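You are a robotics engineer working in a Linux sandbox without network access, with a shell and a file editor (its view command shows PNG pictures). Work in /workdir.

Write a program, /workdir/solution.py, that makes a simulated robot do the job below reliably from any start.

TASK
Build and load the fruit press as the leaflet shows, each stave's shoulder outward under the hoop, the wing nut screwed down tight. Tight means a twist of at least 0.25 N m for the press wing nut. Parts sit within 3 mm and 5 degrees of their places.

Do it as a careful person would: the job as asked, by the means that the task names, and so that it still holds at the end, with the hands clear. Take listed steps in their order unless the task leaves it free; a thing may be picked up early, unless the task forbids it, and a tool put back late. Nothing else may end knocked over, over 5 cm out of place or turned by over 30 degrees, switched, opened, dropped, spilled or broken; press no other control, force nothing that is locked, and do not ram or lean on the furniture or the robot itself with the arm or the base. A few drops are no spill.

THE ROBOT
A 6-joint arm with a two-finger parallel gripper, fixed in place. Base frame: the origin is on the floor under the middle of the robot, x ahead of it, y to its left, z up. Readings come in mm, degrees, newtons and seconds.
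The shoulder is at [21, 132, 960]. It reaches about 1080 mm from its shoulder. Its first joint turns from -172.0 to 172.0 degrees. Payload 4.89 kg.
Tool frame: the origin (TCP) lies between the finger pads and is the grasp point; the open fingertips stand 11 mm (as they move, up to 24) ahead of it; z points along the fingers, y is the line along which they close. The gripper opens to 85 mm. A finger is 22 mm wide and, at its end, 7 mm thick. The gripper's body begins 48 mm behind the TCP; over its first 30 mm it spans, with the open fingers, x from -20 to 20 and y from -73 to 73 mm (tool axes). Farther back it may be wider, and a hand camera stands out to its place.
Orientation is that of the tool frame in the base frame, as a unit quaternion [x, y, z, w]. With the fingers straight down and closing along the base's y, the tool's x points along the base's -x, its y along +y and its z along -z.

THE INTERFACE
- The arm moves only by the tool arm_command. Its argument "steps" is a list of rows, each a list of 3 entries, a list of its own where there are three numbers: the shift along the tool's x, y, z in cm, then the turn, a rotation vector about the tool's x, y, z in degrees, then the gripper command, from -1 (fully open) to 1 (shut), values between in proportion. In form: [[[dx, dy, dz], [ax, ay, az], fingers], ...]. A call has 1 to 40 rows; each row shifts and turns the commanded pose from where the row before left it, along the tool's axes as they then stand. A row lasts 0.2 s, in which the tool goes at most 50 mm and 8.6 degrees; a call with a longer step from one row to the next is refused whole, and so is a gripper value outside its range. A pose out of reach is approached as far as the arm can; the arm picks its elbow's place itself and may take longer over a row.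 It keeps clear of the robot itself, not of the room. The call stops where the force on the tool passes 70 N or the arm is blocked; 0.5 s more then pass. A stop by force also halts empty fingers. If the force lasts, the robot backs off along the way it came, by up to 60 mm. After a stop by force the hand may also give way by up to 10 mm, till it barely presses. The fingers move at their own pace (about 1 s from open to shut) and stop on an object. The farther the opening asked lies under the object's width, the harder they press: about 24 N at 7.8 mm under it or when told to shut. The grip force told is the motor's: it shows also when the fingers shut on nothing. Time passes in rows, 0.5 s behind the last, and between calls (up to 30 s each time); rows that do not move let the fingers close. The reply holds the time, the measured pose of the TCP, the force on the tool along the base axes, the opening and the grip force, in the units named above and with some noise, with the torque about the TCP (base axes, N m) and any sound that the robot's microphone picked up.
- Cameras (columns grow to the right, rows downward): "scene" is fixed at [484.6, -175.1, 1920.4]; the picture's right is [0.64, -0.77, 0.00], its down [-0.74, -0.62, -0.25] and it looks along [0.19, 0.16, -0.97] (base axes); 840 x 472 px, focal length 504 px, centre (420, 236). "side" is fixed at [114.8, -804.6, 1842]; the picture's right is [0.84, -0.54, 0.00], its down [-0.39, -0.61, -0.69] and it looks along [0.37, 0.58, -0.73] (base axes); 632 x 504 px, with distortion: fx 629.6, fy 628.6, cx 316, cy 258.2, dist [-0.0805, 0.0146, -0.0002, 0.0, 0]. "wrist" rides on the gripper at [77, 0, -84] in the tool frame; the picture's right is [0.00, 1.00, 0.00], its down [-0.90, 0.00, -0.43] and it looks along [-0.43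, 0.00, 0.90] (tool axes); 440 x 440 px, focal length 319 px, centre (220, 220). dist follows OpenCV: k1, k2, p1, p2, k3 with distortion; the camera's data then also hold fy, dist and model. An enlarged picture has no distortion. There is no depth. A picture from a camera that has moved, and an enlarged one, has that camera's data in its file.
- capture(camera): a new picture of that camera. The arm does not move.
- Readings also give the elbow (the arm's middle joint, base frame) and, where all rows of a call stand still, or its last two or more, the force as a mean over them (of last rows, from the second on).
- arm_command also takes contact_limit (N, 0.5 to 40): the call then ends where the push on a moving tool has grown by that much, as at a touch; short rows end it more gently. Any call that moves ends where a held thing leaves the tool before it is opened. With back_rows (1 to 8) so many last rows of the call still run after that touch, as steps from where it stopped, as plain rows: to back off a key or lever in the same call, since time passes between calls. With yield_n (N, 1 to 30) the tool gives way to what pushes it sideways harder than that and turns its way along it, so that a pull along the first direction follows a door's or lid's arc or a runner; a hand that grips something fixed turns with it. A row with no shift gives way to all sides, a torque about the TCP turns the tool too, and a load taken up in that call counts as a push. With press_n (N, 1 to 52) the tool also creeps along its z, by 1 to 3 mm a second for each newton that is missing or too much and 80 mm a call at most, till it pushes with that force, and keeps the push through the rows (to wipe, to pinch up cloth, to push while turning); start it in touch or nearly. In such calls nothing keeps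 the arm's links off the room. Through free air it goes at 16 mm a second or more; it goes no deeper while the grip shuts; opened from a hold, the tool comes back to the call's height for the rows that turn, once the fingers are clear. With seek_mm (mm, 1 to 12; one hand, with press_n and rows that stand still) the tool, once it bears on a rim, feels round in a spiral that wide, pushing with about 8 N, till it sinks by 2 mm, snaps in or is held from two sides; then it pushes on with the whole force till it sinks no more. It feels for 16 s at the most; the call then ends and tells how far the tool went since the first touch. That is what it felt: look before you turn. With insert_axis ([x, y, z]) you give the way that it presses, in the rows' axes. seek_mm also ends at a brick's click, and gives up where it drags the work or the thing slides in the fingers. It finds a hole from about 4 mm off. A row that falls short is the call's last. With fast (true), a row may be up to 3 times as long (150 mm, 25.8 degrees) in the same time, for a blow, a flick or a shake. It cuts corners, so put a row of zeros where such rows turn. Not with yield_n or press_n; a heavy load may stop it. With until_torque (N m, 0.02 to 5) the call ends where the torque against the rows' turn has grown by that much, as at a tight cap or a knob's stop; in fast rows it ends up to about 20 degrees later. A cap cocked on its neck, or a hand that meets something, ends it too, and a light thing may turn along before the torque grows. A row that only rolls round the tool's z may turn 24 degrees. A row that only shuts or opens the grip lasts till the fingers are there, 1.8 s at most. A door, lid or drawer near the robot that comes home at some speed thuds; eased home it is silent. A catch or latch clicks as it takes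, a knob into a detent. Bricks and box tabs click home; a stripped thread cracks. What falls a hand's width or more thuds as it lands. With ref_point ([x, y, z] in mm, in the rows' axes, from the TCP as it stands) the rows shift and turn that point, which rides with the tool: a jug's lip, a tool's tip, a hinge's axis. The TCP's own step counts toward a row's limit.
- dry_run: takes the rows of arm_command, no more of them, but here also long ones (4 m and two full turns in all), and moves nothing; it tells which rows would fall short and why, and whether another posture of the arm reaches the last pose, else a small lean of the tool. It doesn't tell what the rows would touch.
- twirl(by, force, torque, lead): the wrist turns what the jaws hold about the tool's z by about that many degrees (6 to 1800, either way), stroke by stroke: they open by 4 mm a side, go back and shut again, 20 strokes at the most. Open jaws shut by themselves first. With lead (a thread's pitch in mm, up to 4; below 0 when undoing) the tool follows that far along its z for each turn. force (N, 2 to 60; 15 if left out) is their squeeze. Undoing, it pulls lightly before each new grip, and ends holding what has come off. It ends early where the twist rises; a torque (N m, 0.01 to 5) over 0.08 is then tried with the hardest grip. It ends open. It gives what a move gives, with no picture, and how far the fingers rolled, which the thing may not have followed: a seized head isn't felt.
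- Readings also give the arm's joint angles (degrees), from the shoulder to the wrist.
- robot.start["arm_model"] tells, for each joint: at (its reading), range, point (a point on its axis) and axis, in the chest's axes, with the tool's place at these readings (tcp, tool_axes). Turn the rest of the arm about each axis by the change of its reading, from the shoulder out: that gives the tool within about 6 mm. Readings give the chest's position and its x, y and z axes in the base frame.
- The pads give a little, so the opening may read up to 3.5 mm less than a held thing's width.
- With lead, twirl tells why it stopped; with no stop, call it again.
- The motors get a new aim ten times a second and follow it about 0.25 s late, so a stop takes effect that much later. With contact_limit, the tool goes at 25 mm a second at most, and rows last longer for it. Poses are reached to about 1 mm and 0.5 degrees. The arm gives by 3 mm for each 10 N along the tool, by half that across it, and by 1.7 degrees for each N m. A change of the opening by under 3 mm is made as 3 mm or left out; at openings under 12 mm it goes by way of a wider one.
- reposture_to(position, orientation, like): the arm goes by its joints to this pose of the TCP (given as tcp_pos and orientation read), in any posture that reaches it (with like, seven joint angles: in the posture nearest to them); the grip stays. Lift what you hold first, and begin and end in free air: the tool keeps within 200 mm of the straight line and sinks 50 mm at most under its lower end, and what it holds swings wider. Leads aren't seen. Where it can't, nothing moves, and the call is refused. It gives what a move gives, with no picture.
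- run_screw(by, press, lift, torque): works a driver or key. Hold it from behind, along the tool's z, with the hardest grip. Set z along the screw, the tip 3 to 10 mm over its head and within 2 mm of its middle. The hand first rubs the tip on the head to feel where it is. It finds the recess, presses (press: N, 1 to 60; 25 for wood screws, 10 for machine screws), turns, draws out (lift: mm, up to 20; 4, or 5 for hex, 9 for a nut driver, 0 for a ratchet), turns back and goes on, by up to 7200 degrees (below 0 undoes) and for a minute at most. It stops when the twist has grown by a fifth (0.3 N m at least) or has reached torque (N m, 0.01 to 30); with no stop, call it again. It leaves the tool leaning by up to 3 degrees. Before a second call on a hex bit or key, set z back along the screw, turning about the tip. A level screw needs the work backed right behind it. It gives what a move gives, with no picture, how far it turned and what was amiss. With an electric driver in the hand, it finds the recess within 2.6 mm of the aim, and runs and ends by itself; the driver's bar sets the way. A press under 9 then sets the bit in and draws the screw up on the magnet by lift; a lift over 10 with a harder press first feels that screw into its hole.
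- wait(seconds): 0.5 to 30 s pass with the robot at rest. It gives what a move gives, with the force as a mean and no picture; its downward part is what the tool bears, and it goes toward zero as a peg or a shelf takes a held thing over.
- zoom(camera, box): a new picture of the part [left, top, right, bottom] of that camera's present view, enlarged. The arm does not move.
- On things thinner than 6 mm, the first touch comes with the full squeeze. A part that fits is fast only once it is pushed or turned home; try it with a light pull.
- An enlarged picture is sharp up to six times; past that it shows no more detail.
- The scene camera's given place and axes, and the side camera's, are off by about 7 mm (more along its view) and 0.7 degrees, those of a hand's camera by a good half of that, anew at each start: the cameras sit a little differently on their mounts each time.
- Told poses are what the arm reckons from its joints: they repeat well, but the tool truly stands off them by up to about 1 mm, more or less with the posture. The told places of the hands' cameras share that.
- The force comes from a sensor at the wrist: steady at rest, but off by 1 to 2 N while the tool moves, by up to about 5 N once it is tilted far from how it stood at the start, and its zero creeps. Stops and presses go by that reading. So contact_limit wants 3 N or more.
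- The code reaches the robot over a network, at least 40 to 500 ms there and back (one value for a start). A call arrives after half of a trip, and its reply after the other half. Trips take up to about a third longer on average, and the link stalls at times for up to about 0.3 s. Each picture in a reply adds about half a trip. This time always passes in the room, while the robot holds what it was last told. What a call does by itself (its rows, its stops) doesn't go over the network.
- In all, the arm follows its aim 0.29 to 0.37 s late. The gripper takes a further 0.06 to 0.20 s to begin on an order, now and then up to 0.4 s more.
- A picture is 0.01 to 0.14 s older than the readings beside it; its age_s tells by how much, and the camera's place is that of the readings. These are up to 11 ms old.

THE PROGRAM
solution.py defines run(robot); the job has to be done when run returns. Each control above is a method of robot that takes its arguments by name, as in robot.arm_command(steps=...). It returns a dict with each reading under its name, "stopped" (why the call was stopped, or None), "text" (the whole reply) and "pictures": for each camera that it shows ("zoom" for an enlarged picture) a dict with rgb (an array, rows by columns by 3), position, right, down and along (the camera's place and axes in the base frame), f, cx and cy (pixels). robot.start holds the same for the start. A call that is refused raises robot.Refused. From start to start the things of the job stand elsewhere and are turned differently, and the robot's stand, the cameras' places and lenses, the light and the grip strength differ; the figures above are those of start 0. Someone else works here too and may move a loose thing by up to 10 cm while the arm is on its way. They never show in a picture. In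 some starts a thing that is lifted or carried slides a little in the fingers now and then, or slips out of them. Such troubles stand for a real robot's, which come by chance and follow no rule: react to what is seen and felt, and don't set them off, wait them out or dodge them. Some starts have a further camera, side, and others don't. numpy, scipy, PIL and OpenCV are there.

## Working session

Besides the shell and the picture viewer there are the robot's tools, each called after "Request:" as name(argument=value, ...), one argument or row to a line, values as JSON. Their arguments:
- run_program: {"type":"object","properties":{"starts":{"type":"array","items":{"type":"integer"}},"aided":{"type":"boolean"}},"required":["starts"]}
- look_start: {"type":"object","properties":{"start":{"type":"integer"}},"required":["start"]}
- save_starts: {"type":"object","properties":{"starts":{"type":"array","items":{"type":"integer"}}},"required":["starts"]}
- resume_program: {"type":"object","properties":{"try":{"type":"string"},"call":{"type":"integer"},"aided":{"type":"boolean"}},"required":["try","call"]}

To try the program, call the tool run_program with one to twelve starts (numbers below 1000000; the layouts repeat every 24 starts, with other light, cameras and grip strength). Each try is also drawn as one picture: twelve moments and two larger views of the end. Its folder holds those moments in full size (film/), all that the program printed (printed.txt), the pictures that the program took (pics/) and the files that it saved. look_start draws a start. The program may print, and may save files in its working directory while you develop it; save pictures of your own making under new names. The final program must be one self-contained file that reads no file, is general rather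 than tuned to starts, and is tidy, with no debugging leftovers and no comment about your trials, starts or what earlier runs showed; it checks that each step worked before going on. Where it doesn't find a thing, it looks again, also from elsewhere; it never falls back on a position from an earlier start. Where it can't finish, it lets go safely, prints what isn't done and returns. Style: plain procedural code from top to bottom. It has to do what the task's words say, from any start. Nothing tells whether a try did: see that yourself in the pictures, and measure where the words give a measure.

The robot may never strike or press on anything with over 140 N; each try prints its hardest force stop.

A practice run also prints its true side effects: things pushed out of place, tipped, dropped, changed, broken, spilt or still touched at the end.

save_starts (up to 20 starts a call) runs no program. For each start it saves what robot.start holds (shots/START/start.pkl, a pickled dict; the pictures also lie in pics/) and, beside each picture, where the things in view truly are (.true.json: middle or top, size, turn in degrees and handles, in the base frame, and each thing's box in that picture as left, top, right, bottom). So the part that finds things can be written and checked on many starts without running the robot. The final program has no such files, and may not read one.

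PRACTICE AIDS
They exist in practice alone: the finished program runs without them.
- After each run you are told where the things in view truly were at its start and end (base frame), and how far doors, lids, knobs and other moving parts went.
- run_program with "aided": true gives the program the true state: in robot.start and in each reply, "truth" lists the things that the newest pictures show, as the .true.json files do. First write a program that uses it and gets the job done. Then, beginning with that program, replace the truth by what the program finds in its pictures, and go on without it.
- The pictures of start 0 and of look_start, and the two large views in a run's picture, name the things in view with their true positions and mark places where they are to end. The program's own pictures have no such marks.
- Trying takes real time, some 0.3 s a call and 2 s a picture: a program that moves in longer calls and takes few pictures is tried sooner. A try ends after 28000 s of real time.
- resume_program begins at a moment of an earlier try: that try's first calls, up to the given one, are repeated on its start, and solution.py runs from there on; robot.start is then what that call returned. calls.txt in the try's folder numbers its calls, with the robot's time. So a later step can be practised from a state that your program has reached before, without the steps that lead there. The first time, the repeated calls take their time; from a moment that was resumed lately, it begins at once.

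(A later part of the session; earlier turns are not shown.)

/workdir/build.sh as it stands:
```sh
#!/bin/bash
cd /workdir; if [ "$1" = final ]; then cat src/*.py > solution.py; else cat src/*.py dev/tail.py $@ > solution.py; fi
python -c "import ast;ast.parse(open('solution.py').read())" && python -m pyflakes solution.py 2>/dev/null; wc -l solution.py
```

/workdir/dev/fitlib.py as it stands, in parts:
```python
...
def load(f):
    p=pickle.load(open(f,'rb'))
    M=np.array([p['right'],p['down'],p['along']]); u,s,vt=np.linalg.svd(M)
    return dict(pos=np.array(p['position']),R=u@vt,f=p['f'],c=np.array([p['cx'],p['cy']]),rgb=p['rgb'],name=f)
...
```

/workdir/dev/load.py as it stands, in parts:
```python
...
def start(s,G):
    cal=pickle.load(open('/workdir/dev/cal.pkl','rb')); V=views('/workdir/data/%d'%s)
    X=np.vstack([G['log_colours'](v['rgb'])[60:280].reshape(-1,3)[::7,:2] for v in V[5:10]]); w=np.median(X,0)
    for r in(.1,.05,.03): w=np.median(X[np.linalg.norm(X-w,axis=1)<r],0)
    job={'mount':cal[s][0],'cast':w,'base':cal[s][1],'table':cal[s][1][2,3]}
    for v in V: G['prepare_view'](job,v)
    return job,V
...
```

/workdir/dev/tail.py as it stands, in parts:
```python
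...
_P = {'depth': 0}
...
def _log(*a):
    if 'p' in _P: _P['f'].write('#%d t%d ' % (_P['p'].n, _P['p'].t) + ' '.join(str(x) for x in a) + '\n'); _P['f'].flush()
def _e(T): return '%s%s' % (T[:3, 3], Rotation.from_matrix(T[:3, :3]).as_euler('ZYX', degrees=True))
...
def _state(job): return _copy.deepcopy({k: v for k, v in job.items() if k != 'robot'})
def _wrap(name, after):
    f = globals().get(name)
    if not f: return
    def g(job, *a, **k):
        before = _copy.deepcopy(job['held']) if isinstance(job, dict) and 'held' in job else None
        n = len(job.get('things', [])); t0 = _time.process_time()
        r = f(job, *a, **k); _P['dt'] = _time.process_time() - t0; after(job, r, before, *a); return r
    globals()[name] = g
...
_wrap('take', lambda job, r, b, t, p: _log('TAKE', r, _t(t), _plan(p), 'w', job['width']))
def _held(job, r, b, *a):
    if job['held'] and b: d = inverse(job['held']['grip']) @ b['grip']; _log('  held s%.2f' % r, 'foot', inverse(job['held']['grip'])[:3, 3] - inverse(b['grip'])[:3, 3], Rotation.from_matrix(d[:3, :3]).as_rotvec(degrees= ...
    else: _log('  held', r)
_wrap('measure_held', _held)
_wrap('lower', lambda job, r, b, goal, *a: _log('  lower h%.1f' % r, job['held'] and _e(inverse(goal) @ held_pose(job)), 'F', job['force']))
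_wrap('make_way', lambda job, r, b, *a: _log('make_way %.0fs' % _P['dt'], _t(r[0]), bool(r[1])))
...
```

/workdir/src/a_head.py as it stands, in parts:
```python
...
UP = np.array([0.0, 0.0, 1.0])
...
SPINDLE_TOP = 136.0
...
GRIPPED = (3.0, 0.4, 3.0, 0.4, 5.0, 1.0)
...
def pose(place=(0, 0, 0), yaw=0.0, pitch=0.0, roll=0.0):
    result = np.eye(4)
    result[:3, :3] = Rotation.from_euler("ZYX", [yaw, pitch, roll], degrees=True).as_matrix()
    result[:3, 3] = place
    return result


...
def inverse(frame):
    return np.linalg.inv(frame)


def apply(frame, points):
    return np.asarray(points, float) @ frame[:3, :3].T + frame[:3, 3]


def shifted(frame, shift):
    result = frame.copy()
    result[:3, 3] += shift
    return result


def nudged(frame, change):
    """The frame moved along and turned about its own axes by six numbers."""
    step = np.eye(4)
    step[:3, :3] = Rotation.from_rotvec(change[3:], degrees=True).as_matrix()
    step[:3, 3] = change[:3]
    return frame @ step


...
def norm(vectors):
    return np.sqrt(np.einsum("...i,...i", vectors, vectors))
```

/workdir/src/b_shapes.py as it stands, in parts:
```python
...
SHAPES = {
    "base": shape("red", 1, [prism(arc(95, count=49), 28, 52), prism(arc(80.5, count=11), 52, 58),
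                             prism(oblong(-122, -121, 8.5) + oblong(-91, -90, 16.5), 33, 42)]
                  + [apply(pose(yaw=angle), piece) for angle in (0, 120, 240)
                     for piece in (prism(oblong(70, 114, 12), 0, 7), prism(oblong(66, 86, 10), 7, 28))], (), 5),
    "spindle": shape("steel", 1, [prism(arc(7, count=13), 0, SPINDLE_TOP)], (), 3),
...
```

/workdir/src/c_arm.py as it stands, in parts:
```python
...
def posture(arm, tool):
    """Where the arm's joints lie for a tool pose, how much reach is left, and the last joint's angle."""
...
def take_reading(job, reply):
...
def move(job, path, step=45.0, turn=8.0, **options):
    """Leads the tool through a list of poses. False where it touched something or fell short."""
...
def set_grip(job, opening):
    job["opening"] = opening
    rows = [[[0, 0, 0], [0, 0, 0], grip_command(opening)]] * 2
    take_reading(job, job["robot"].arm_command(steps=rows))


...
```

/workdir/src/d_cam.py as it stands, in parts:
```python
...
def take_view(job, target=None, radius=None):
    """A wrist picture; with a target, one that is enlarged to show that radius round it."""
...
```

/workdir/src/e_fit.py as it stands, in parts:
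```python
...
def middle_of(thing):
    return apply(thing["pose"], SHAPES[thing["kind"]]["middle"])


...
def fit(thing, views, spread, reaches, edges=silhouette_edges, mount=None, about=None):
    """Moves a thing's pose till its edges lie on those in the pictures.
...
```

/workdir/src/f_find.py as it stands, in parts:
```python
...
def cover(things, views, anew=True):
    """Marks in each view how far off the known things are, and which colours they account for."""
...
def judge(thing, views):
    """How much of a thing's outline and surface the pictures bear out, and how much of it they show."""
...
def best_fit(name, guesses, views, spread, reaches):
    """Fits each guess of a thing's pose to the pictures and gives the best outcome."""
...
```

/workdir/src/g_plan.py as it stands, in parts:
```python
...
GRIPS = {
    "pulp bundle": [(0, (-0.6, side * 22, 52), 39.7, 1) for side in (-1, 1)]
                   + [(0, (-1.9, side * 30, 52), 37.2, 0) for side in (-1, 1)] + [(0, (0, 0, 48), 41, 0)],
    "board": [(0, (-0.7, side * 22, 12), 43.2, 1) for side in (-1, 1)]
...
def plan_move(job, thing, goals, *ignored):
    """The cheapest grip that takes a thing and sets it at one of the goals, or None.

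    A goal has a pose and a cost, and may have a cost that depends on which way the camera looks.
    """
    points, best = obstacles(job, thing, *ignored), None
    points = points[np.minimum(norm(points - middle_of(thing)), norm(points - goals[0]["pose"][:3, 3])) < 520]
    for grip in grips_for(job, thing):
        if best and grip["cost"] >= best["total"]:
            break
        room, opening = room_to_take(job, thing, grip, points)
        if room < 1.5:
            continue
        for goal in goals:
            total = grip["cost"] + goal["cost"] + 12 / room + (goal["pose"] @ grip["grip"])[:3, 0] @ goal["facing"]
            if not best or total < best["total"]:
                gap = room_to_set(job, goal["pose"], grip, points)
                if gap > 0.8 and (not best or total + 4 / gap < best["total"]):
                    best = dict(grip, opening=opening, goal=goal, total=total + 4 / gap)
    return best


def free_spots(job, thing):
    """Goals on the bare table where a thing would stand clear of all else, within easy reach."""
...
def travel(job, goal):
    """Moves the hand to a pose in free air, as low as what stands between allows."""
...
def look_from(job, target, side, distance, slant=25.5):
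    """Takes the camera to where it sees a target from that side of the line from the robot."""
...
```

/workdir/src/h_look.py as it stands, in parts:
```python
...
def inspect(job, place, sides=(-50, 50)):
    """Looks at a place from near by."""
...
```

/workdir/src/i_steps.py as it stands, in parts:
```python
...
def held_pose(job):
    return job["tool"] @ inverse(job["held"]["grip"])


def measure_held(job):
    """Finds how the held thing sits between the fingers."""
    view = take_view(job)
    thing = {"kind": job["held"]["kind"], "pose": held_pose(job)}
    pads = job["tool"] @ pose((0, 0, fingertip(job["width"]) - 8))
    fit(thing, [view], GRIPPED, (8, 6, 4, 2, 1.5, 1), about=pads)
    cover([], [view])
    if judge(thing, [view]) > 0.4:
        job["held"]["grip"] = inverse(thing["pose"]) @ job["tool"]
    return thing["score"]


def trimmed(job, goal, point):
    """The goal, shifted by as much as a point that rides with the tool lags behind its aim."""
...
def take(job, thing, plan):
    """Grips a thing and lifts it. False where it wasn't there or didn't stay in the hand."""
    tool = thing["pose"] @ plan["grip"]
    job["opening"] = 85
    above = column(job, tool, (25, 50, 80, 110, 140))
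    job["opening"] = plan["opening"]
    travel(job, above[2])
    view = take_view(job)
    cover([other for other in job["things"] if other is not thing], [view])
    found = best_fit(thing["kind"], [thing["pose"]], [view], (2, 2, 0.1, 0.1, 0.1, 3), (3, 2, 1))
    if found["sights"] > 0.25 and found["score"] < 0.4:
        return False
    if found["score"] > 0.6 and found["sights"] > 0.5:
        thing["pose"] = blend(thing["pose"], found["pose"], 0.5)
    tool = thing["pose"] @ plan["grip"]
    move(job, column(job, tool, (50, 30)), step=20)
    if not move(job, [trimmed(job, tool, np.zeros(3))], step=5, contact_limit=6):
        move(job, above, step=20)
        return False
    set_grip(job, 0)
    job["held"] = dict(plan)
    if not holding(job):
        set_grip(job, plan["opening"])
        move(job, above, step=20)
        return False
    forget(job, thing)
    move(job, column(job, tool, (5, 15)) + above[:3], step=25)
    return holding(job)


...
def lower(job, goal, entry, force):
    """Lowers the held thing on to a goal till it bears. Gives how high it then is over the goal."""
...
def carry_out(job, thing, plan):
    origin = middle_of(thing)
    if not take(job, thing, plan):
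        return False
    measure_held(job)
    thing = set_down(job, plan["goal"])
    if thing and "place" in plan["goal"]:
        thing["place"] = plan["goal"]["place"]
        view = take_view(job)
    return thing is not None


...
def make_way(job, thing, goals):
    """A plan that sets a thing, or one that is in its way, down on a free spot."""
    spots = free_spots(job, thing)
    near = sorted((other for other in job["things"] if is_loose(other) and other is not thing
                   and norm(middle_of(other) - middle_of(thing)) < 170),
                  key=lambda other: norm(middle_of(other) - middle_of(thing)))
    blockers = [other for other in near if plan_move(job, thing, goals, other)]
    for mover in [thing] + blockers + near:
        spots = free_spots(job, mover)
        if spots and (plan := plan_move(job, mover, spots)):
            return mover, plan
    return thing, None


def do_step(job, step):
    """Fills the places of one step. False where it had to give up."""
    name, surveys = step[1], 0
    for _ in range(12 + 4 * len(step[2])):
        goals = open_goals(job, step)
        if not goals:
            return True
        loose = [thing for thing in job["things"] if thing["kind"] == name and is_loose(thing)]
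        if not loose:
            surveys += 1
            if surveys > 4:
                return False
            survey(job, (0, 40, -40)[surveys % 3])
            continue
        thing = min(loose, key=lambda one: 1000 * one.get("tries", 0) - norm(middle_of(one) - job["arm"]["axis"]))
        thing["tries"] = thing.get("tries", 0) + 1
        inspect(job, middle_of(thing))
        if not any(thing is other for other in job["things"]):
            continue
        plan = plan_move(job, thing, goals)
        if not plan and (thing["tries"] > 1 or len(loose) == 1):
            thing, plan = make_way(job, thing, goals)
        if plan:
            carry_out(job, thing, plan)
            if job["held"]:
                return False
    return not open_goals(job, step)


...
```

```bash
cd /workdir && python - <<'E'
s=open('src/g_plan.py').read()
s=s.replace('''    "pulp bundle": [(0, (-0.6, side * 22, 52), 39.7, 1) for side in (-1, 1)]
                   + [(0, (-1.9, side * 30, 52), 37.2, 0) for side in (-1, 1)] + [(0, (0, 0, 48), 41, 0)],''','''    "pulp bundle": [(0, (-0.6, side * 22, 56), 39.7, 1) for side in (-1, 1)]
                   + [(0, (-2.2, side * 30, 56), 37.2, 0) for side in (-1, 1)] + [(0, (0, 0, 48), 41, 0)],''')
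s=s.replace("if gap > 0.8 and","if gap > 0.4 and")
open('src/g_plan.py','w').write(s)
s=open('src/i_steps.py').read()
s=s.replace('''    fit(thing, [view], GRIPPED, (8, 6, 4, 2, 1.5, 1), about=pads)
    cover([], [view])
    if judge(thing, [view]) > 0.4:
        job["held"]["grip"] = inverse(thing["pose"]) @ job["tool"]
    return thing["score"]
''','''    cover([], [view])
    before = judge(thing, [view])
    fit(thing, [view], GRIPPED, (8, 6, 4, 2, 1.5, 1), about=pads)
    if judge(thing, [view]) > max(0.4, before + 0.25):
        job["held"]["grip"] = inverse(thing["pose"]) @ job["tool"]
    return before, thing
''')
s=s.replace('''    origin = middle_of(thing)
    if not take''','''    if not take''').replace('''        view = take_view(job)
    return thing is not None''','''        check_place(job, thing, plan["goal"]["pose"])
    return thing is not None


def check_place(job, thing, goal):
    views = [take_view(job)]
    for side in (-50, 50) if thing["kind"] != "stave" else ():
        look_from(job, middle_of(thing), side, 260)
        views.append(take_view(job, middle_of(thing), 100))
    cover([other for other in job["things"] if other is not thing], views)
    found = best_fit(thing["kind"], [goal], views, (3, 3, 1, 1, 1, 4), (4, 3, 2, 1.5, 1))
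    thing["pose"] = goal
    return dict(found, pose=inverse(goal) @ found["pose"])''')
s=s.replace('''    job["opening"] = 85
    above = column''','''    above = column''')
s=s.replace('''    spots = free_spots(job, thing)
    near = sorted''','''    near = sorted''')
s=s.replace("for _ in range(12 + 4 * len(step[2])):","for _ in range(3 + 2 * len(step[2])):")
open('src/i_steps.py','w').write(s)
s=open('dev/tail.py').read()
a=s.index('def _held'); b=s.index("_wrap('measure_held'")
s=s[:a]+'''def _held(job, r, b, *a):
    d = inverse(job['tool'] @ inverse(b['grip'])) @ r[1]['pose']
    tr = [t for t in _P['p'].truth or [] if norm(np.array(t['centre']) - middle_of(r[1])) < 20]
    _log('  held %.2f>%.2f' % (r[0], r[1]['score']), _e(d), 'w', job['width'], tr and (apply(b['grip'] @ inverse(job['tool']), tr[0]['centre']) - SHAPES[b['kind']]['middle'], tr[0]['tilt']))
'''+s[b:]
open('dev/tail.py','w').write(s)
E
./build.sh; python - <<'E'
import pickle
s=pickle.load(open('/workdir/shots/0/start.pkl','rb')); print(s['arm_model']['range'])
E
```

```text
1282 solution.py
[[-170.0, 170.0], [-95.0, 112.0], [0.0, 0.0], [2.0, 164.0], [-66.0, 273.0], [-170.0, 170.0], [-175.0, 175.0]]
```

Request:
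run_program(
  starts=[25],
  aided=true,
)

```text
start 25: the program ran to its end; ended at 1046 s after 482 calls; force stops 0; side effects: none; picture: runs/012_start25/film.png
truly, at the start (base frame, mm): oak stave middle [817.0, -10.0, 792.0], turned -136.0 degrees; oak stave middle [923.0, 59.0, 792.0], turned -95.0 degrees; oak stave middle [979.0, 330.0, 792.0], turned 150.0 degrees; oak stave middle [659.0, 287.0, 792.0], turned 94.0 degrees; oak stave middle [968.0, 219.0, 792.0], turned -82.0 degrees; oak stave middle [727.0, 392.0, 792.0], turned 19.0 degrees; oak stave middle [685.0, 3.0, 792.0], turned 37.0 degrees; oak stave middle [671.0, 111.0, 792.0], turned 40.0 degrees; oak stave middle [758.0, 70.0, 792.0], turned 7.0 degrees; oak stave middle [840.0, -212.0, 792.0], turned -49.0 degrees; pulp bundle middle [613.0, -2.0, 771.0], turned 156.0 degrees; half-moon board middle [651.0, 225.0, 747.0], turned 71.0 degrees; pulp bundle middle [628.0, -168.0, 771.0], turned 175.0 degrees; half-moon board middle [645.0, 379.0, 747.0], turned 160.0 degrees; press block middle [921.0, -200.0, 751.0], turned 161.0 degrees; press block middle [671.0, -639.0, 751.0], turned -99.0 degrees
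truly, at the end (base frame, mm): oak stave middle [760.0, -164.0, 834.0], turned -91.0 degrees; oak stave middle [699.0, -80.0, 834.0], turned 162.0 degrees; oak stave middle [760.0, -36.0, 835.0], turned 90.0 degrees; oak stave middle [821.0, -119.0, 834.0], turned -18.0 degrees; oak stave middle [722.0, -48.0, 834.0], turned 126.0 degrees; oak stave middle [798.0, -48.0, 834.0], turned 54.0 degrees; oak stave middle [821.0, -80.0, 834.0], turned 18.0 degrees; oak stave middle [723.0, -152.0, 835.0], turned -126.0 degrees; oak stave middle [798.0, -152.0, 835.0], turned -54.0 degrees; oak stave middle [699.0, -120.0, 834.0], turned -162.0 degrees; pulp bundle middle [760.0, -70.0, 813.0], turned 90.0 degrees; half-moon board middle [761.0, -131.0, 851.0], turned -90.0 degrees; pulp bundle middle [759.0, -130.0, 813.0], turned -90.0 degrees; half-moon board middle [760.0, -69.0, 851.0], turned 89.0 degrees; press block middle [761.0, -79.0, 891.0], turned 0.0 degrees; press block middle [739.0, -98.0, 869.0], turned -90.0 degrees
```

```bash
cd /workdir && cat runs/012_start25/log.txt | sed -e 's/  */ /g' -e 's/\[ /[/g' -e 's/short \[\]//' | grep -v inspect | cut -c1-150 | sed -e 's/ f0.[0-9]* v[0-9.]*//' | head -130
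```

```text
#18 t32 calibrate True base [759.9 -99.8 740.2][0.1 0. 0. ] s0.47 [-1.7 -3.6 0.1 -0.1 -0.1 0.5]
#42 t68 survey 15s  ba46 sp0 le71 ra85 pu95 pu94 bo97 bo98 st93 st93 st88 st92 st94 st94 st82 st94 st86 st96 bl96 bl94 bl93 bl90 wi89 ho66
#52 t105 TAKE True pulp bundle [628.1 -168.1 740.1][175.2 -0.2 0. ] s0.94 grip [-2.2 33.1 67.6][90. 15. 180.] w37 o59 c3.0 -> 1 w 37.2
#53 t105 held 0.77>0.86 [-0.3 0.3 0.2][0.5 -0.1 1.1] w 37.2 (array([-0.8, -0.9, 0.7]), 0)
#56 t118 held 0.79>0.93 [-0.1 1.8 0.5][0.3 -0.2 1.8] w 37.2 (array([0.4, -0.8, 1.5]), 0)
#59 t125 lower h-0.1 [0.4 -0.3 -0.1][0.3 0.1 -0.2] F [0.3 0.8 0.8]
#66 t140 check_place pulp bundle [-0.1 -0.7 -0.7][-0.1 0.7 0.1] s0.88 pulp bundle [760. -129.3 782.1][-89.9 0. -0. ] s-1.00 f-1.00 v-1.0
#76 t167 TAKE True pulp bundle [612.8 -1.1 739.5][156.5 -0.4 -0. ] s0.92 grip [-2.2 33.1 67.6][-90. -15. -180.] w37 o59 c6.3 -> 0 w 37.2
#77 t167 held 0.90>0.95 [-0.1 -2.7 0.7][0.4 -0. -3.9] w 37.2 (array([-0.4, -0.1, 1.6]), 0)
#79 t172 held 0.73>0.94 [-0.1 -4.1 1.4][0.5 -0.3 -5.1] w 37.2 (array([-0.5, -0.4, 1.8]), 0)
#82 t179 lower h-0.6 [0.7 0.1 -0.6][0. 0.3 -0.1] F [-0.1 -0.2 -0.3]
#89 t194 check_place pulp bundle [0.4 0.3 -0.8][-0.6 0.5 0.2] s0.91 pulp bundle [759.9 -70.3 782.2][90.1 -0. 0. ] s-1.00 f-1.00 v-1.0
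#89 t194 STEP the pulp bundles in the basket True
#103 t231 TAKE True board [650.3 224.8 740.9][70.6 -0. -0.3] s0.96 grip [-2.1 -34. 25.3][90. -15. 180.] w40 o62 c3.5 -> 1 w 40.3
#104 t231 held 0.66>0.99 [-0.4 0.9 -1.7][1.1 -0.2 1. ] w 40.3 (array([-0.1, 0.1, -0. ]), 0)
#106 t239 held 0.89>0.95 [-0. 0.9 0.2][0.4 -0.1 -0. ] w 40.3 (array([-0.1, -0.3, 1.3]), 1)
#109 t245 lower h1.3 [0. 0.8 1.4][-0.2 -0.2 0.4] F [-0.3 -0.7 -0.1]
#116 t259 check_place board [0.4 0.7 1.5][0.5 -0.2 -0.6] s0.89 board [760. -130.8 842.1][-89.9 0. -0. ] s-1.00 f-1.00 v-1.0
#120 t269 make_way 3s board [644.3 379. 740.6][160.4 0.1 -0.2] s0.96 True
#126 t286 TAKE True board [644.1 378.5 740.7][160.4 0.1 -0.2] s0.96 grip [-2.1 31. 23.8][90. 0. 180.] w40 o62 c5.0 -> [614.9 500.2 740.2][0
#127 t286 held 0.17>0.80 [-0. -0.3 -2. ][-1.1 -0.4 -0.4] w 39.7 (array([-0.1, -0.6, -0.2]), 0)
#129 t294 held 0.90>0.79 [0.3 -1. -0.9][0.1 -0.1 -0.5] w 39.7 (array([0.4, -0.1, 1.7]), 1)
#132 t300 lower h-0.8 [0.7 0.3 -0.8][0. -0.1 -0.3] F [0.2 -0.2 0.8]
#144 t326 TAKE True board [616. 500.2 740.5][0.1 -0.1 -0.3] s0.97 grip [-2.1 34. 26.2][-90. -15. -180.] w40 o62 c4.1 -> 0 w 40.3
#145 t326 held 0.79>0.87 [-0.1 -0.9 -1. ][-1. -0.3 -0.1] w 40.3 (array([-0.6, -0.3, 0.1]), 0)
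#148 t339 held 0.61>0.80 [-0.2 -1.3 -0.6][-1.1 -0.3 -0.9] w 40.3 (array([-0.2, -0.2, 0.6]), 0)
#151 t344 lower h2.4 [-0.1 0.8 2.4][-0.1 0.1 -0.1] F [0. -0.5 0.1]
#158 t358 check_place board [-0.2 -0.1 1.7][-1.7 -0. 0.3] s0.86 board [759.9 -68.8 842.2][90.1 -0. 0. ] s-1.00 f-1.00 v-1.0
#158 t358 STEP the boards on the bundles True
#168 t379 TAKE True stave [979.7 329.8 740. ][149.7 0. -0.1] s0.89 grip [-1.8 6.7 106.2][90. 30. 180.] w10 o32 c6.0 -> 2 w 9.9
#169 t379 held 0.99>0.99 [-0.4 -0.2 -0.7][-0.1 0.4 0. ] w 9.9 (array([-0.6, 0.4, 0.8]), 0)
#171 t384 held 0.88>0.94 [-0.2 6. 5.1][0.3 0.4 4.3] w 9.9 (array([-0.5, 0.4, 0.6]), 1)
#174 t392 lower h0.2 [-0. -0.8 0.2][0.2 0.2 -0.3] F [-1.1 -1.6 0.3]
#177 t395 check_place stave [-0.2 5.5 4.1][0.8 -0.1 1. ] s0.76 stave [759.9 -35.8 782.2][90.1 -0. 0. ] s-1.00 f-1.00 v-1.0
#187 t416 TAKE True stave [968.7 219.6 740.1][-82.1 0.1 0.3] s0.97 grip [-1.8 -3.5 107.5][-90. 15. 180.] w10 o32 c2.9 -> 3 w 9.9
#188 t416 held 0.93>0.99 [0.3 -0.9 1.2][0.6 -0.1 -0.4] w 9.9 (array([0.6, -0.7, 0. ]), 0)
#190 t424 held 0.80>0.81 [-0. -2.1 0.8][0.5 -0.1 -1.4] w 9.9 (array([0.6, -0.3, 0.1]), 0)
#193 t431 lower h0.3 [-0.2 1. 0.3][-0.1 0. -0. ] F [0.5 -0.2 1.3]
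#196 t435 check_place stave [0.2 0.2 1.5][0.2 -0.1 0.8] s0.78 stave [722.2 -48.1 782.2][126.1 -0. 0. ] s-1.00 f-1.00 v-1.0
#206 t458 TAKE True stave [922.8 59.2 740.1][-94.9 -0. 0.1] s0.96 grip [-1.8 -0. 108. ][-90. 0. 180.] w10 o32 c1.8 -> 4 w 9.9
#207 t458 held 0.98>0.97 [-0.4 -0.8 2.2][0.1 0.4 -0.1] w 9.9 (array([0.1, -0. , 0.8]), 1)
#209 t464 held 0.83>0.84 [-0.3 -0.8 1.4][0.5 0.3 0.6] w 9.9 (array([0.1, 0. , 1.1]), 1)
#212 t471 lower h-0.1 [0.2 -0.3 -0.1][-0.1 -0.2 0.1] F [0.2 0. 0.3]
#215 t475 check_place stave [0.7 -0.2 1.6][-0.9 -0.6 0.4] s0.69 stave [699. -80.1 782.2][162.1 -0. -0. ] s-1.00 f-1.00 v-1.0
#225 t495 TAKE True stave [839.6 -212.6 740. ][-49.3 -0.1 -0. ] s0.94 grip [-1.8 0. 108. ][-90. 0. -180.] w10 o32 c1.8 -> 5 w 9.9
#226 t495 held 0.90>0.98 [0. -0.4 2.8][0.7 0.2 0.3] w 9.9 (array([0.1, -0. , 1.6]), 0)
#228 t502 held 0.88>0.93 [0. 1. 0.6][-0.2 0. 1.3] w 9.9 (array([0.5, 1.1, 1.3]), 0)
#231 t509 lower h-0.4 [0.2 -0.2 -0.4][0.1 -0.1 0.1] F [0.3 -0.2 1.2]
#234 t513 check_place stave [0.7 3.3 1.7][0.4 -0.6 1.6] s0.71 stave [699.1 -119.7 782.2][-161.9 -0. -0. ] s-1.00 f-1.00 v-1.0
#244 t539 TAKE True stave [726.8 391.6 740.1][18.3 -0.1 -0.1] s0.95 grip [-1.8 -0. 108. ][90. 0. 180.] w10 o32 c1.8 -> 1 w 9.9
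#245 t539 held 0.98>0.98 [0. -0.4 -0.4][-0.4 0.1 -0.4] w 9.9 (array([0.7, 0. , 1.4]), 0)
#247 t544 held 0.84>0.88 [0.2 0.9 2.3][-0.4 -0.2 -1.3] w 9.9 (array([-0.2, -0.6, 0.7]), 0)
#250 t551 lower h0.1 [0.1 -0. 0.1][-0.2 -0.4 -0. ] F [0.2 -0.1 0.7]
#253 t555 check_place stave [0.9 -3.5 1.4][-0.9 -0.6 -2. ] s0.81 stave [797.5 -48. 782.2][54.1 -0. 0. ] s-1.00 f-1.00 v-1.0
#263 t580 TAKE True stave [817.1 -9.7 740.2][-135.2 -0. 0.1] s0.89 grip [-2. -0. 104.7][-180. 0. -180.] w30 o52 c6.0 -> 7 w 30.1
#264 t580 held 0.65>0.94 [-0.9 0.9 3.2][-0.3 -0.2 0.6] w 30.1 (array([0.4, 0.6, 1.4]), 0)
#266 t584 held 0.77>0.97 [1.7 -0.1 -3.9][-0.6 0.5 -0. ] w 30.1 (array([1.3, 0.1, -2. ]), 0)
#269 t591 lower h3.3 [-1. -0.4 3.3][-0. 0.1 0.2] F [0.5 0.6 0.9]
#272 t595 check_place stave [-0.6 -1.8 0.3][-2.1 0.1 -0.6] s0.87 stave [760. -163.8 782.1][-89.9 0. -0. ] s-1.00 f-1.00 v-1.0
#282 t615 TAKE True stave [757.6 70.4 740.7][6.9 -0.1 0.1] s0.93 grip [-1.8 -0. 108. ][-90. 0. -180.] w10 o32 c1.8 -> 8 w 9.9
#283 t615 held 0.97>0.98 [0. -0.5 1.1][0.5 0.1 0.3] w 9.9 (array([0.4, 0.6, -0. ]), 0)
#285 t621 held 0.85>0.88 [0.1 -0.8 2.7][0.3 -0.1 1.2] w 9.9 (array([0.3, 0.9, 0.2]), 0)
#288 t627 lower h1.1 [0.8 -0.1 1.1][0. 0. 0.3] F [-0.6 -0.1 1.2]
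#291 t631 check_place stave [1.9 3.1 1.4][-1. -0.9 1.7] s0.72 stave [797.6 -151.5 782.1][-53.9 0. -0. ] s-1.00 f-1.00 v-1.0
#301 t655 TAKE True stave [659.7 286.9 740. ][93.6 0.2 -0.2] s0.96 grip [-1.8 0. 108. ][-90. 0. 180.] w10 o32 c1.8 -> 9 w 9.9
#302 t655 held 0.85>0.98 [0.8 0.4 -0.3][0.6 -0.5 0.2] w 9.9 (array([-0.1, 0.6, 0. ]), 0)
#304 t662 held 0.79>0.89 [0.7 -0.9 4.2][0.3 -0.5 1.7] w 9.9 (array([-0.1, 0.6, 0.5]), 0)
#307 t669 lower h0.3 [0.2 -0.3 0.3][-0.1 0.2 -0.1] F [0.2 -0.3 0.6]
#310 t673 check_place stave [1.5 2.2 2. ][-0.3 -0.7 1.3] s0.69 stave [820.8 -119.5 782.1][-17.9 0. 0. ] s-1.00 f-1.00 v-1.0
#320 t696 TAKE True stave [685. 2.5 740.3][37.2 0.1 -0.1] s0.91 grip [-1.8 -0. 108. ][-90. 0. -180.] w10 o32 c2.3 -> 0 w 9.9
#321 t696 held 0.97>0.98 [0. 0.1 0.3][0.9 0.1 0.1] w 9.9 (array([-0. , -0.1, 0.4]), 0)
#323 t700 held 0.82>0.86 [0. -0.5 1.2][0.4 0.1 2.3] w 9.9 (array([0.1, 0. , 0.2]), 0)
#326 t707 lower h0.4 [0.5 0.2 0.4][0.1 -0.1 -0.1] F [-0.2 -0.8 1.1]
#329 t711 check_place stave [1.8 2.7 0.5][-1.5 -0.9 1.3] s0.76 stave [820.8 -80. 782.1][18.1 0. 0. ] s-1.00 f-1.00 v-1.0
#339 t735 TAKE True stave [670.7 111. 740.2][40.5 0. 0. ] s0.90 grip [-1.8 0. 108. ][-90. 0. 180.] w10 o32 c2.3 -> 6 w 9.9
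#340 t735 held 0.92>0.98 [0.5 0.1 0.6][0.6 -0.1 0.4] w 9.9 (array([-0.1, 0.3, 0.1]), 0)
#342 t744 held 0.71>0.72 [-0. -0.2 0.6][0.1 0. 1.4] w 9.9 (array([0.2, 0.5, 0.2]), 0)
#345 t751 lower h0.5 [-0.3 0.2 0.5][0. 0.1 0.1] F [-0.3 -0.7 0.4]
#348 t755 check_place stave [2. 2.2 0.6][-1. -1.5 0.8] s0.74 stave [722.4 -151.6 782.1][-125.9 0. -0. ] s-1.00 f-1.00 v-1.0
#348 t755 STEP the staves in their pockets True
#358 t776 TAKE True hoop [892.8 -383.4 739.6][76.5 0. -0.3] s0.64 grip [85. 0. 26.6][-180. 0. -180.] w14 o36 c2.6 -> 0 w 16.1
#359 t776 held 0.94>0.95 [0. -0.3 -0. ][0.3 -0. -0. ] w 16.1 []
#361 t784 held 0.66>0.66 [0.4 -0.3 0.4][0.2 0.7 -0. ] w 16.1 []
#364 t792 lower h1.1 [1.1 0.2 1.1][0.1 -0. -0.1] F [0.2 -0.3 -0.8]
#371 t803 check_place hoop [0.5 0.1 -0.8][0.3 0.7 -1.8] s0.33 hoop [760. -99.8 860.2][-89.9 0. -0. ] s-1.00 f-1.00 v-1.0
#371 t803 STEP the hoop on the shoulders True
#381 t831 TAKE True block [671.4 -638.9 739.6][-98.6 0.1 0.1] s0.96 grip [-25.4 0. 34.8][-0. -15. 180.] w22 o44 c10.0 -> 1 w 22.0
#382 t831 held 0.94>0.99 [0.3 0. -1.1][-0.2 -0.9 0. ] w 22.0 (array([-0.4, 0.3, 0.3]), 0)
#384 t838 held 0.78>0.78 [0.5 0.2 1.1][0.1 -1.2 0.1] w 22.0 (array([-0.3, 0.5, -0.2]), 0)
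#387 t843 lower h4.3 [0.4 0.5 4.3][-0.1 0. 0. ] F [0.1 -0.9 1.4]
#389 t845 held 0.88>0.88 [0.8 0.1 0.6][0.2 -2.1 -0.1] w 22.0 (array([-0.8, -0.3, 0.4]), 0)
#392 t850 lower h4.1 [-0.1 -0.3 4.1][0.3 0. -0. ] F [0.4 -1.1 0.6]
#394 t852 held 0.89>0.86 [0.9 0.1 1. ][-0. -2.7 0. ] w 22.0 (array([-0.6, -0.4, 0.5]), 0)
#397 t857 lower h4.4 [0.1 -0.2 4.4][-0.2 -0.3 -0.1] F [1.1 -1.7 1.2]
#399 t859 held 0.82>0.65 [2.6 0.2 3.7][-0.5 3.7 0.1] w 22.0 (array([-0.2, -0.1, 0.3]), 0)
#402 t864 lower h4.0 [0.2 -0. 4. ][-0.1 0.1 0.1] F [0.8 -1.2 0.8]
#409 t879 check_place block [-2.2 -0.5 3. ][0.2 1.3 -1.5] s0.81 block [739. -99.9 854.2][-89.9 0. -0. ] s-1.00 f-1.00 v-1.0
#423 t917 TAKE True block [729.9 -445.2 739.2][6.6 0.1 -0.2] s0.98 grip [-25.4 0. 34.8][180. 15. 180.] w22 o44 c10.0 -> 0 w 22.0
#424 t917 held 0.70>0.98 [1. -0.1 -1.8][0.4 -0.4 -0.1] w 22.0 []
#426 t923 held 0.63>0.76 [-2.4 0.2 -1.6][-0.2 -5.5 -0.1] w 22.0 []
#429 t928 lower h1.8 [-0.6 0.3 1.8][-0. -0. -0.1] F [-0.9 -0.5 1.5]
#436 t943 check_place block [-1.7 0.5 3.1][0.1 -0.6 1.5] s0.73 block [781. -99.8 854.1][90.1 -0. 0. ] s-1.00 f-1.00 v-1.0
#436 t943 STEP the lower blocks True
#446 t967 TAKE True block [636.7 -359.8 739.4][1.2 0. -0.1] s0.96 grip [22. -0. 35.3][-180. 0. -180.] w22 o44 c4.2 -> 1 w 22.0
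#447 t967 held 0.72>0.99 [-0.8 0.3 -1.6][-0.2 1.1 0. ] w 22.0 []
#449 t975 held 0.81>0.86 [-1.3 -0.1 2. ][0.3 2.8 0.1] w 22.0 []
#452 t980 lower h3.6 [-0.3 0. 3.6][0.2 0.5 -0.1] F [-0.5 -0.5 1.2]
#459 t995 check_place block [0.6 0.3 3.9][0.1 0.2 1.1] s0.87 block [760. -120.8 875.1][-179.9 -0. -0. ] s-1.00 f-1.00 v-1.0
#469 t1018 TAKE True block [921.9 -199.9 739. ][-19.2 0.2 0. ] s0.86 grip [22. -0. 35.3][180. 0. 180.] w22 o44 c4.2 -> 0 w 22.0
#470 t1018 held 0.68>0.99 [-1.7 0.1 -0.7][-0. 1.3 0. ] w 22.0 (array([-1.1, -0.4, 0.9]), 0)
#472 t1026 held 0.79>0.86 [-0.7 -0.2 2.2][0.4 1.4 -0.2] w 22.0 (array([-0. , 0.4, 2.7]), 1)
#475 t1031 lower h3.9 [-1.5 -0.1 3.9][-0.1 0.2 -0.1] F [-0.3 -0.3 2.9]
#482 t1045 check_place block [-0.4 -0.1 3.9][0. 0.4 0.7] s0.81 block [759.9 -78.8 875.2][-179.9 -0. -0. ] s-1.00 f-1.00 v-1.0
#482 t1045 STEP the upper blocks True
#482 t1045 END cpu 83
```

View /workdir/runs/012_start25/film.png

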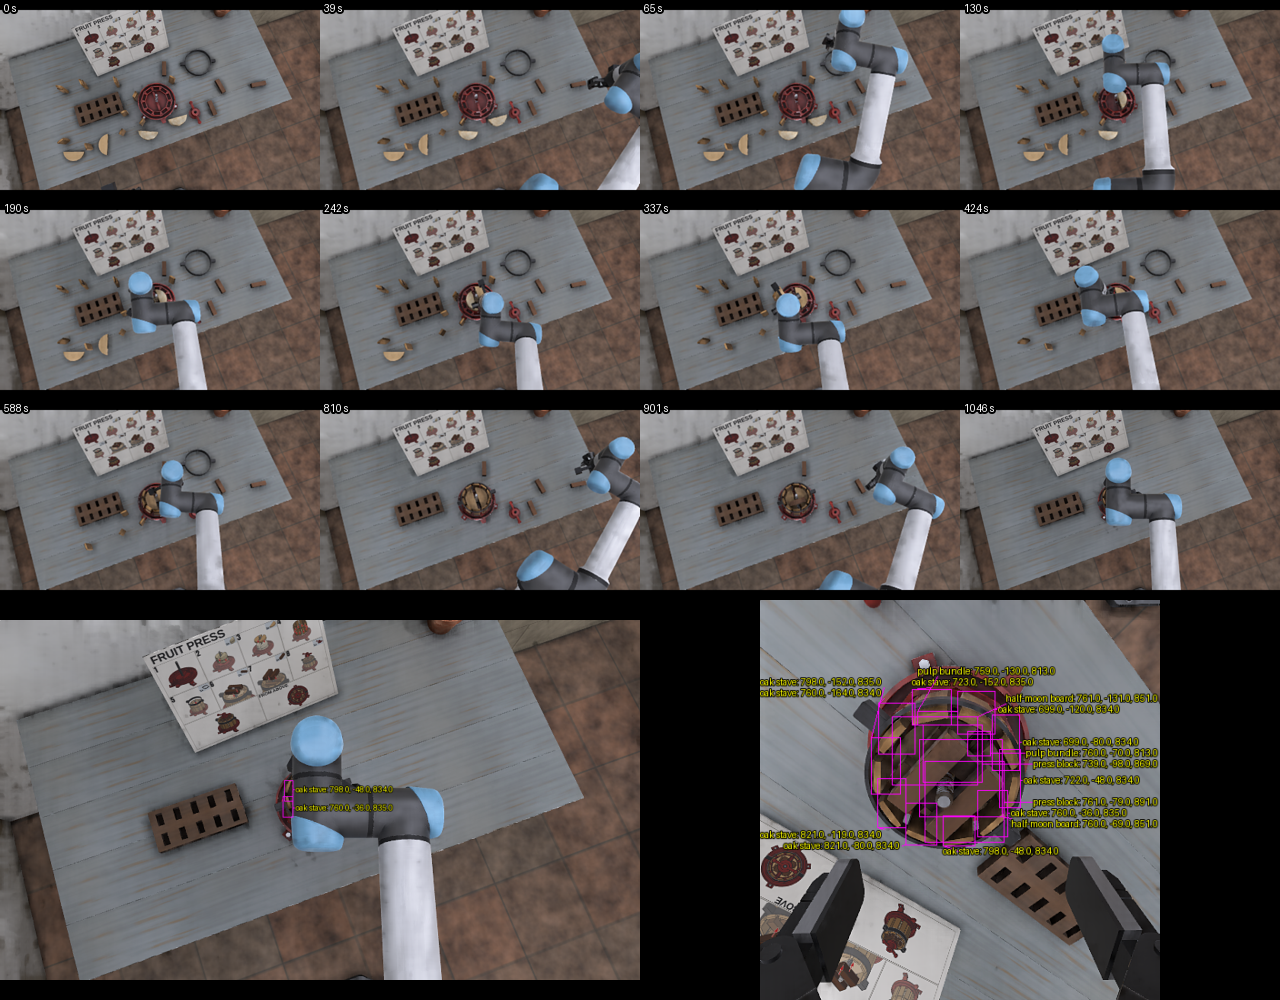

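```bash
cd /workdir && tail -2 runs/012_start25/calls.txt; cat > dev/x_nut.py <<'E'
def _resume(robot, path):
    job = _pk.load(open(path, 'rb')); job['robot'] = robot
    return job
def _test(robot):
    job = _resume(robot, '/workdir/runs/012_start25/state_0482.pkl')
    nut = [t for t in job['things'] if t['kind'] == 'wing nut'][0]
    inspect(job, middle_of(nut))
    goals = [{'pose': job['press'] @ pose(SPINDLE_TOP * UP, yaw), 'cost': 0, 'facing': np.zeros(3)} for yaw in range(0, 360, 10)]
    plan = plan_move(job, nut, goals)
    g = min(goals, key=lambda g: abs(posture(job['arm'], g['pose'] @ plan['grip'])['roll'] + 90))
    take(job, nut, plan); measure_held(job)
    travel(job, shifted(g['pose'] @ job['held']['grip'], 45 * UP)); measure_held(job)
    lower(job, g['pose'], 0, 6)
    take_view(job)
    def rep(r, w): _log(w, 'z %.1f' % (held_pose(job)[2, 3]), 'xy', apply(inverse(job['press']), held_pose(job)[:3, 3])[:2], 'roll', r['joint angles'][-1], r['ft_force'], r['wrist_torque'], r['grip_width'], r['stopped'], [l for l in r['text'].split('\n') if 'sound' in l or 'hear' in l or 'press' in l])
    r = take_reading(job, robot.arm_command(steps=[[[0, 0, 0], [0, 0, 0], 1]] * 5, press_n=6)); rep(r, 'press'); print(r['text'])
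    for k in range(4):
        r = take_reading(job, robot.arm_command(steps=[[[0, 0, 0], [0, 0, 15], 1]] * 4, press_n=6, until_torque=0.3)); rep(r, 'turn')
    print(r['text'])
    take_view(job)
    job['aim'] = job['tool']
    move(job, [shifted(job['tool'], 6 * UP)], step=1, contact_limit=5)
    _log('pull', job['tool'][:3, 3], job['force'])
    _pk.dump(_state(job), open('state_%04d.pkl' % _P['p'].n, 'wb'))
E
./build.sh dev/x_nut.py
```

```text
481 1045.7 s arm_command
482 1045.9 s zoom
1306 solution.py
```

Request:
resume_program(
  try="012_start25",
  call=482,
  aided=true,
)

```text
start 25: the program ran to its end; ended at 1090 s after 24 calls; force stops 0; side effects: fp nut is still touched; picture: runs/013_start25/film.png
truly, at the start (base frame, mm): oak stave middle [817.0, -10.0, 792.0], turned -136.0 degrees; oak stave middle [923.0, 59.0, 792.0], turned -95.0 degrees; oak stave middle [979.0, 330.0, 792.0], turned 150.0 degrees; oak stave middle [659.0, 287.0, 792.0], turned 94.0 degrees; oak stave middle [968.0, 219.0, 792.0], turned -82.0 degrees; oak stave middle [727.0, 392.0, 792.0], turned 19.0 degrees; oak stave middle [685.0, 3.0, 792.0], turned 37.0 degrees; oak stave middle [671.0, 111.0, 792.0], turned 40.0 degrees; oak stave middle [758.0, 70.0, 792.0], turned 7.0 degrees; oak stave middle [840.0, -212.0, 792.0], turned -49.0 degrees; pulp bundle middle [613.0, -2.0, 771.0], turned 156.0 degrees; half-moon board middle [651.0, 225.0, 747.0], turned 71.0 degrees; pulp bundle middle [628.0, -168.0, 771.0], turned 175.0 degrees; half-moon board middle [645.0, 379.0, 747.0], turned 160.0 degrees; press block middle [921.0, -200.0, 751.0], turned 161.0 degrees; press block middle [671.0, -639.0, 751.0], turned -99.0 degrees
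truly, at the end (base frame, mm): oak stave middle [760.0, -164.0, 834.0], turned -91.0 degrees; oak stave middle [699.0, -80.0, 834.0], turned 162.0 degrees; oak stave middle [760.0, -36.0, 835.0], turned 90.0 degrees; oak stave middle [821.0, -119.0, 834.0], turned -18.0 degrees; oak stave middle [722.0, -48.0, 834.0], turned 126.0 degrees; oak stave middle [798.0, -48.0, 834.0], turned 54.0 degrees; oak stave middle [821.0, -80.0, 834.0], turned 18.0 degrees; oak stave middle [723.0, -152.0, 835.0], turned -126.0 degrees; oak stave middle [798.0, -152.0, 835.0], turned -54.0 degrees; oak stave middle [699.0, -120.0, 834.0], turned -162.0 degrees; pulp bundle middle [760.0, -70.0, 813.0], turned 90.0 degrees; half-moon board middle [761.0, -131.0, 851.0], turned -90.0 degrees; pulp bundle middle [759.0, -130.0, 813.0], turned -90.0 degrees; half-moon board middle [760.0, -69.0, 851.0], turned 89.0 degrees; press block middle [761.0, -79.0, 891.0], turned 0.0 degrees; press block middle [739.0, -98.0, 869.0], turned -90.0 degrees
time_s: 1081.0
tcp_pos: [760.0, -99.8, 947.3]
orientation: [-0.574, 0.819, 0.001, 0.0]
ft_force: [1.2, -0.6, 0.0]
mean force: [-0.48, 0.26, 2.11]
wrist_torque: [0.03, 0.07, 0.0]
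grip_width: 36.0
finger_force: 42.4
joint angles: [-19.1, 32.0, 0.0, 77.5, 109.4, 89.9, -89.1]
elbow: [275.1, -67.0, 1320.0]
joints allow a turn about the tool's z of: [260.0, -80.0]
chest position: [0.1, -0.1, 959.9]
chest axes: [[1.0, 0.0, 0.0], [0.0, 1.0, 0.0], [0.0, 0.0, 1.0]]
time_s: 1087.5
tcp_pos: [759.6, -99.9, 946.1]
orientation: [0.996, 0.09, -0.001, 0.001]
ft_force: [0.8, -0.2, 0.5]
wrist_torque: [0.05, 0.04, 0.05]
grip_width: 36.0
finger_force: 43.1
joint angles: [-19.0, 32.0, 0.0, 77.7, 109.6, 90.1, 150.7]
elbow: [274.8, -66.8, 1319.9]
joints allow a turn about the tool's z of: [20.0, -320.0]
chest position: [0.1, -0.1, 959.9]
chest axes: [[1.0, 0.0, 0.0], [0.0, 1.0, 0.0], [0.0, 0.0, 1.0]]
```

```bash
cd /workdir && cat > lg <<'E'
#!/bin/bash
# compact log view: lg RUN [grep pattern]
sed -e 's/  */ /g' -e 's/\[ /[/g' -e 's/ \]/]/g' -e 's/short \[\]//' -e 's/ f-*[01]\.[0-9]* v-*[0-9.]*//g' -e 's/array//g' -e 's/ t[0-9]* / /' /workdir/runs/$1*/log.txt | grep -E "${2:-.}" | cut -c1-${3:-190}
E
chmod +x lg; ./lg 013; tail -12 runs/013*/calls.log | cut -c1-200; ls runs/013*/pics
```

```text
#4 inspect 1s [643. -266.] [2, 4] wi91 
#10 TAKE True wing nut [643.1 -266.3 740.1][2.4 -0. -0.2] s0.92 grip [0. -0. 34.1][-180. 0. -180.] w36 o58 c1.3 -> [760. -99.9 918.2][20.1 0. 0.] w 36.0
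#11 held 0.82>0.92 [-0.6 -0.3 -0.][-0. 0.1 -0.1] w 36.0 []
#13 held 0.65>0.87 [-1.9 -0.4 0.8][0. 0.5 -0.4] w 36.0 []
#16 lower h-5.0 [0.1 0. -5.][-0. -0.1 0.1] F [-1.4 1. 0.4]
#18 press z 913.2 xy [-0. 0.1] roll -89.1 [1.2, -0.6, 0.0] [0.03, 0.07, 0.0] 36.0 None []
#19 turn z 912.9 xy [0.2 -0.1] roll -29.0 [3.8, -2.1, 1.0] [0.12, 0.03, 0.05] 36.0 None []
#20 turn z 912.5 xy [0.1 -0.4] roll 31.0 [4.5, -1.7, 3.1] [0.06, 0.12, 0.05] 36.0 None []
#21 turn z 912.2 xy [-0.1 -0.3] roll 90.8 [-0.2, 0.6, 3.0] [-0.08, 0.1, 0.04] 36.0 None []
#22 turn z 912.0 xy [-0.4 -0.1] roll 150.7 [0.8, -0.2, 0.5] [0.05, 0.04, 0.05] 36.0 None []
#24 pull [759.6 -99.9 946.1] [-1.4 0.7 -1.4]
#24 END cpu 3
#13 capt {'camera': 'wrist'} tNone pNone FNone TNone wNone/None  
#14 arm_ {'steps': 2} t1074.9 p[760.0, -99.9, 976.6] F[-0.1, -0.6, -2.7] T[0.07, -0.03, 0.02] w36.0/43.1  
#15 arm_ {'steps': 5, 'contact_limit': 6} t1076.6 p[760.4, -100.3, 958.0] F[0.6, -0.5, -2.0] T[0.08, 0.07, 0.01] w36.0/42.8  
#16 arm_ {'steps': 8, 'contact_limit': 6} t1079.0 p[760.0, -99.8, 947.3] F[-1.4, 1.0, 0.4] T[-0.09, -0.18, 0.01] w36.0/42.5  
#17 capt {'camera': 'wrist'} tNone pNone FNone TNone wNone/None  
#18 arm_ {'steps': 5, 'press_n': 6} t1081.0 p[760.0, -99.8, 947.3] F[1.2, -0.6, 0.0] T[0.03, 0.07, 0.0] w36.0/42.4  
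#19 arm_ {'steps': 4, 'press_n': 6, 'until_torque': 0.3} t1082.6 p[760.1, -100.0, 947.0] F[3.8, -2.1, 1.0] T[0.12, 0.03, 0.05] w36.0/42.7  
#20 arm_ {'steps': 4, 'press_n': 6, 'until_torque': 0.3} t1084.4 p[760.0, -100.2, 946.6] F[4.5, -1.7, 3.1] T[0.06, 0.12, 0.05] w36.0/42.8  
#21 arm_ {'steps': 4, 'press_n': 6, 'until_torque': 0.3} t1085.9 p[759.8, -100.1, 946.3] F[-0.2, 0.6, 3.0] T[-0.08, 0.1, 0.04] w36.0/42.3  
#22 arm_ {'steps': 4, 'press_n': 6, 'until_torque': 0.3} t1087.5 p[759.6, -99.9, 946.1] F[0.8, -0.2, 0.5] T[0.05, 0.04, 0.05] w36.0/43.1  
#23 capt {'camera': 'wrist'} tNone pNone FNone TNone wNone/None  
#24 arm_ {'steps': 7, 'contact_limit': 5} t1089.6 p[759.6, -99.9, 946.1] F[-1.4, 0.7, -1.4] T[-0.05, 0.11, 0.05] w36.0/42.4 stopped in row 6: TOUCH 
535_zoom.json
535_zoom.png
537_wrist.json
537_wrist.png
540_wrist.json
540_wrist.png
542_wrist.json
542_wrist.png
547_wrist.json
547_wrist.png
549_wrist.json
549_wrist.png
553_wrist.json
553_wrist.png
559_wrist.json
559_wrist.png
```

```bash
cd /workdir && cat > dev/x_nut.py <<'E'
def _resume(robot, path):
    job = _pk.load(open(path, 'rb')); job['robot'] = robot
    return job
def _test(robot):
    job = _resume(robot, '/workdir/runs/012_start25/state_0482.pkl')
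    nut = [t for t in job['things'] if t['kind'] == 'wing nut'][0]
    inspect(job, middle_of(nut))
    goals = [{'pose': job['press'] @ pose(SPINDLE_TOP * UP, yaw), 'cost': 0, 'facing': np.zeros(3)} for yaw in range(0, 360, 10)]
    plan = plan_move(job, nut, goals)
    g = min(goals, key=lambda g: abs(posture(job['arm'], g['pose'] @ plan['grip'])['roll'] + 130))
    take(job, nut, plan)
    travel(job, shifted(g['pose'] @ job['held']['grip'], 45 * UP))
    lower(job, g['pose'], 0, 6)
    start = job['tool']
    def rep(r, w): _log(w, 'z %.1f' % (held_pose(job)[2, 3]), 'roll', r['joint angles'][-1], r['ft_force'], r['wrist_torque'], r['grip_width'], (r['stopped'] or '')[:60], r.get('sound', ''))
    for k in range(16):
        r = take_reading(job, robot.arm_command(steps=[[[0, 0, 0], [0, 0, 10], 1]] * 18, press_n=6, until_torque=0.15)); rep(r, 'turn')
        if r['stopped']: print(r['text']); break
        job['aim'] = job['tool']; here = shifted(start, (job['tool'][2, 3] - start[2, 3]) * UP)
        set_grip(job, 46)
        move(job, [shifted(job['aim'], 28 * UP), shifted(nudged(here, [0, 0, 0, 0, 0, 90]), 28 * UP), shifted(here, 28 * UP)], step=15)
        move(job, [here], step=5, contact_limit=6)
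        set_grip(job, 0)
    for k in range(25):
        r = take_reading(job, robot.arm_command(steps=[[[0, 0, 0], [0, 0, 1], 1]] * 2 + [[[0, 0, 0], [0, 0, 0], 1]] * 2)); rep(r, 'step')
        if r['wrist_torque'][2] > 0.4: break
    rep(take_reading(job, robot.wait(seconds=1)), 'wait')
    job['aim'] = job['tool']; set_grip(job, 50); move(job, [shifted(job['aim'], 100 * UP)], step=15)
    for side in (-50, 50):
        look_from(job, apply(job['press'], 100 * UP), side, 260); take_view(job, apply(job['press'], 100 * UP), 100)
E
./build.sh dev/x_nut.py
```

```text
1312 solution.py
```

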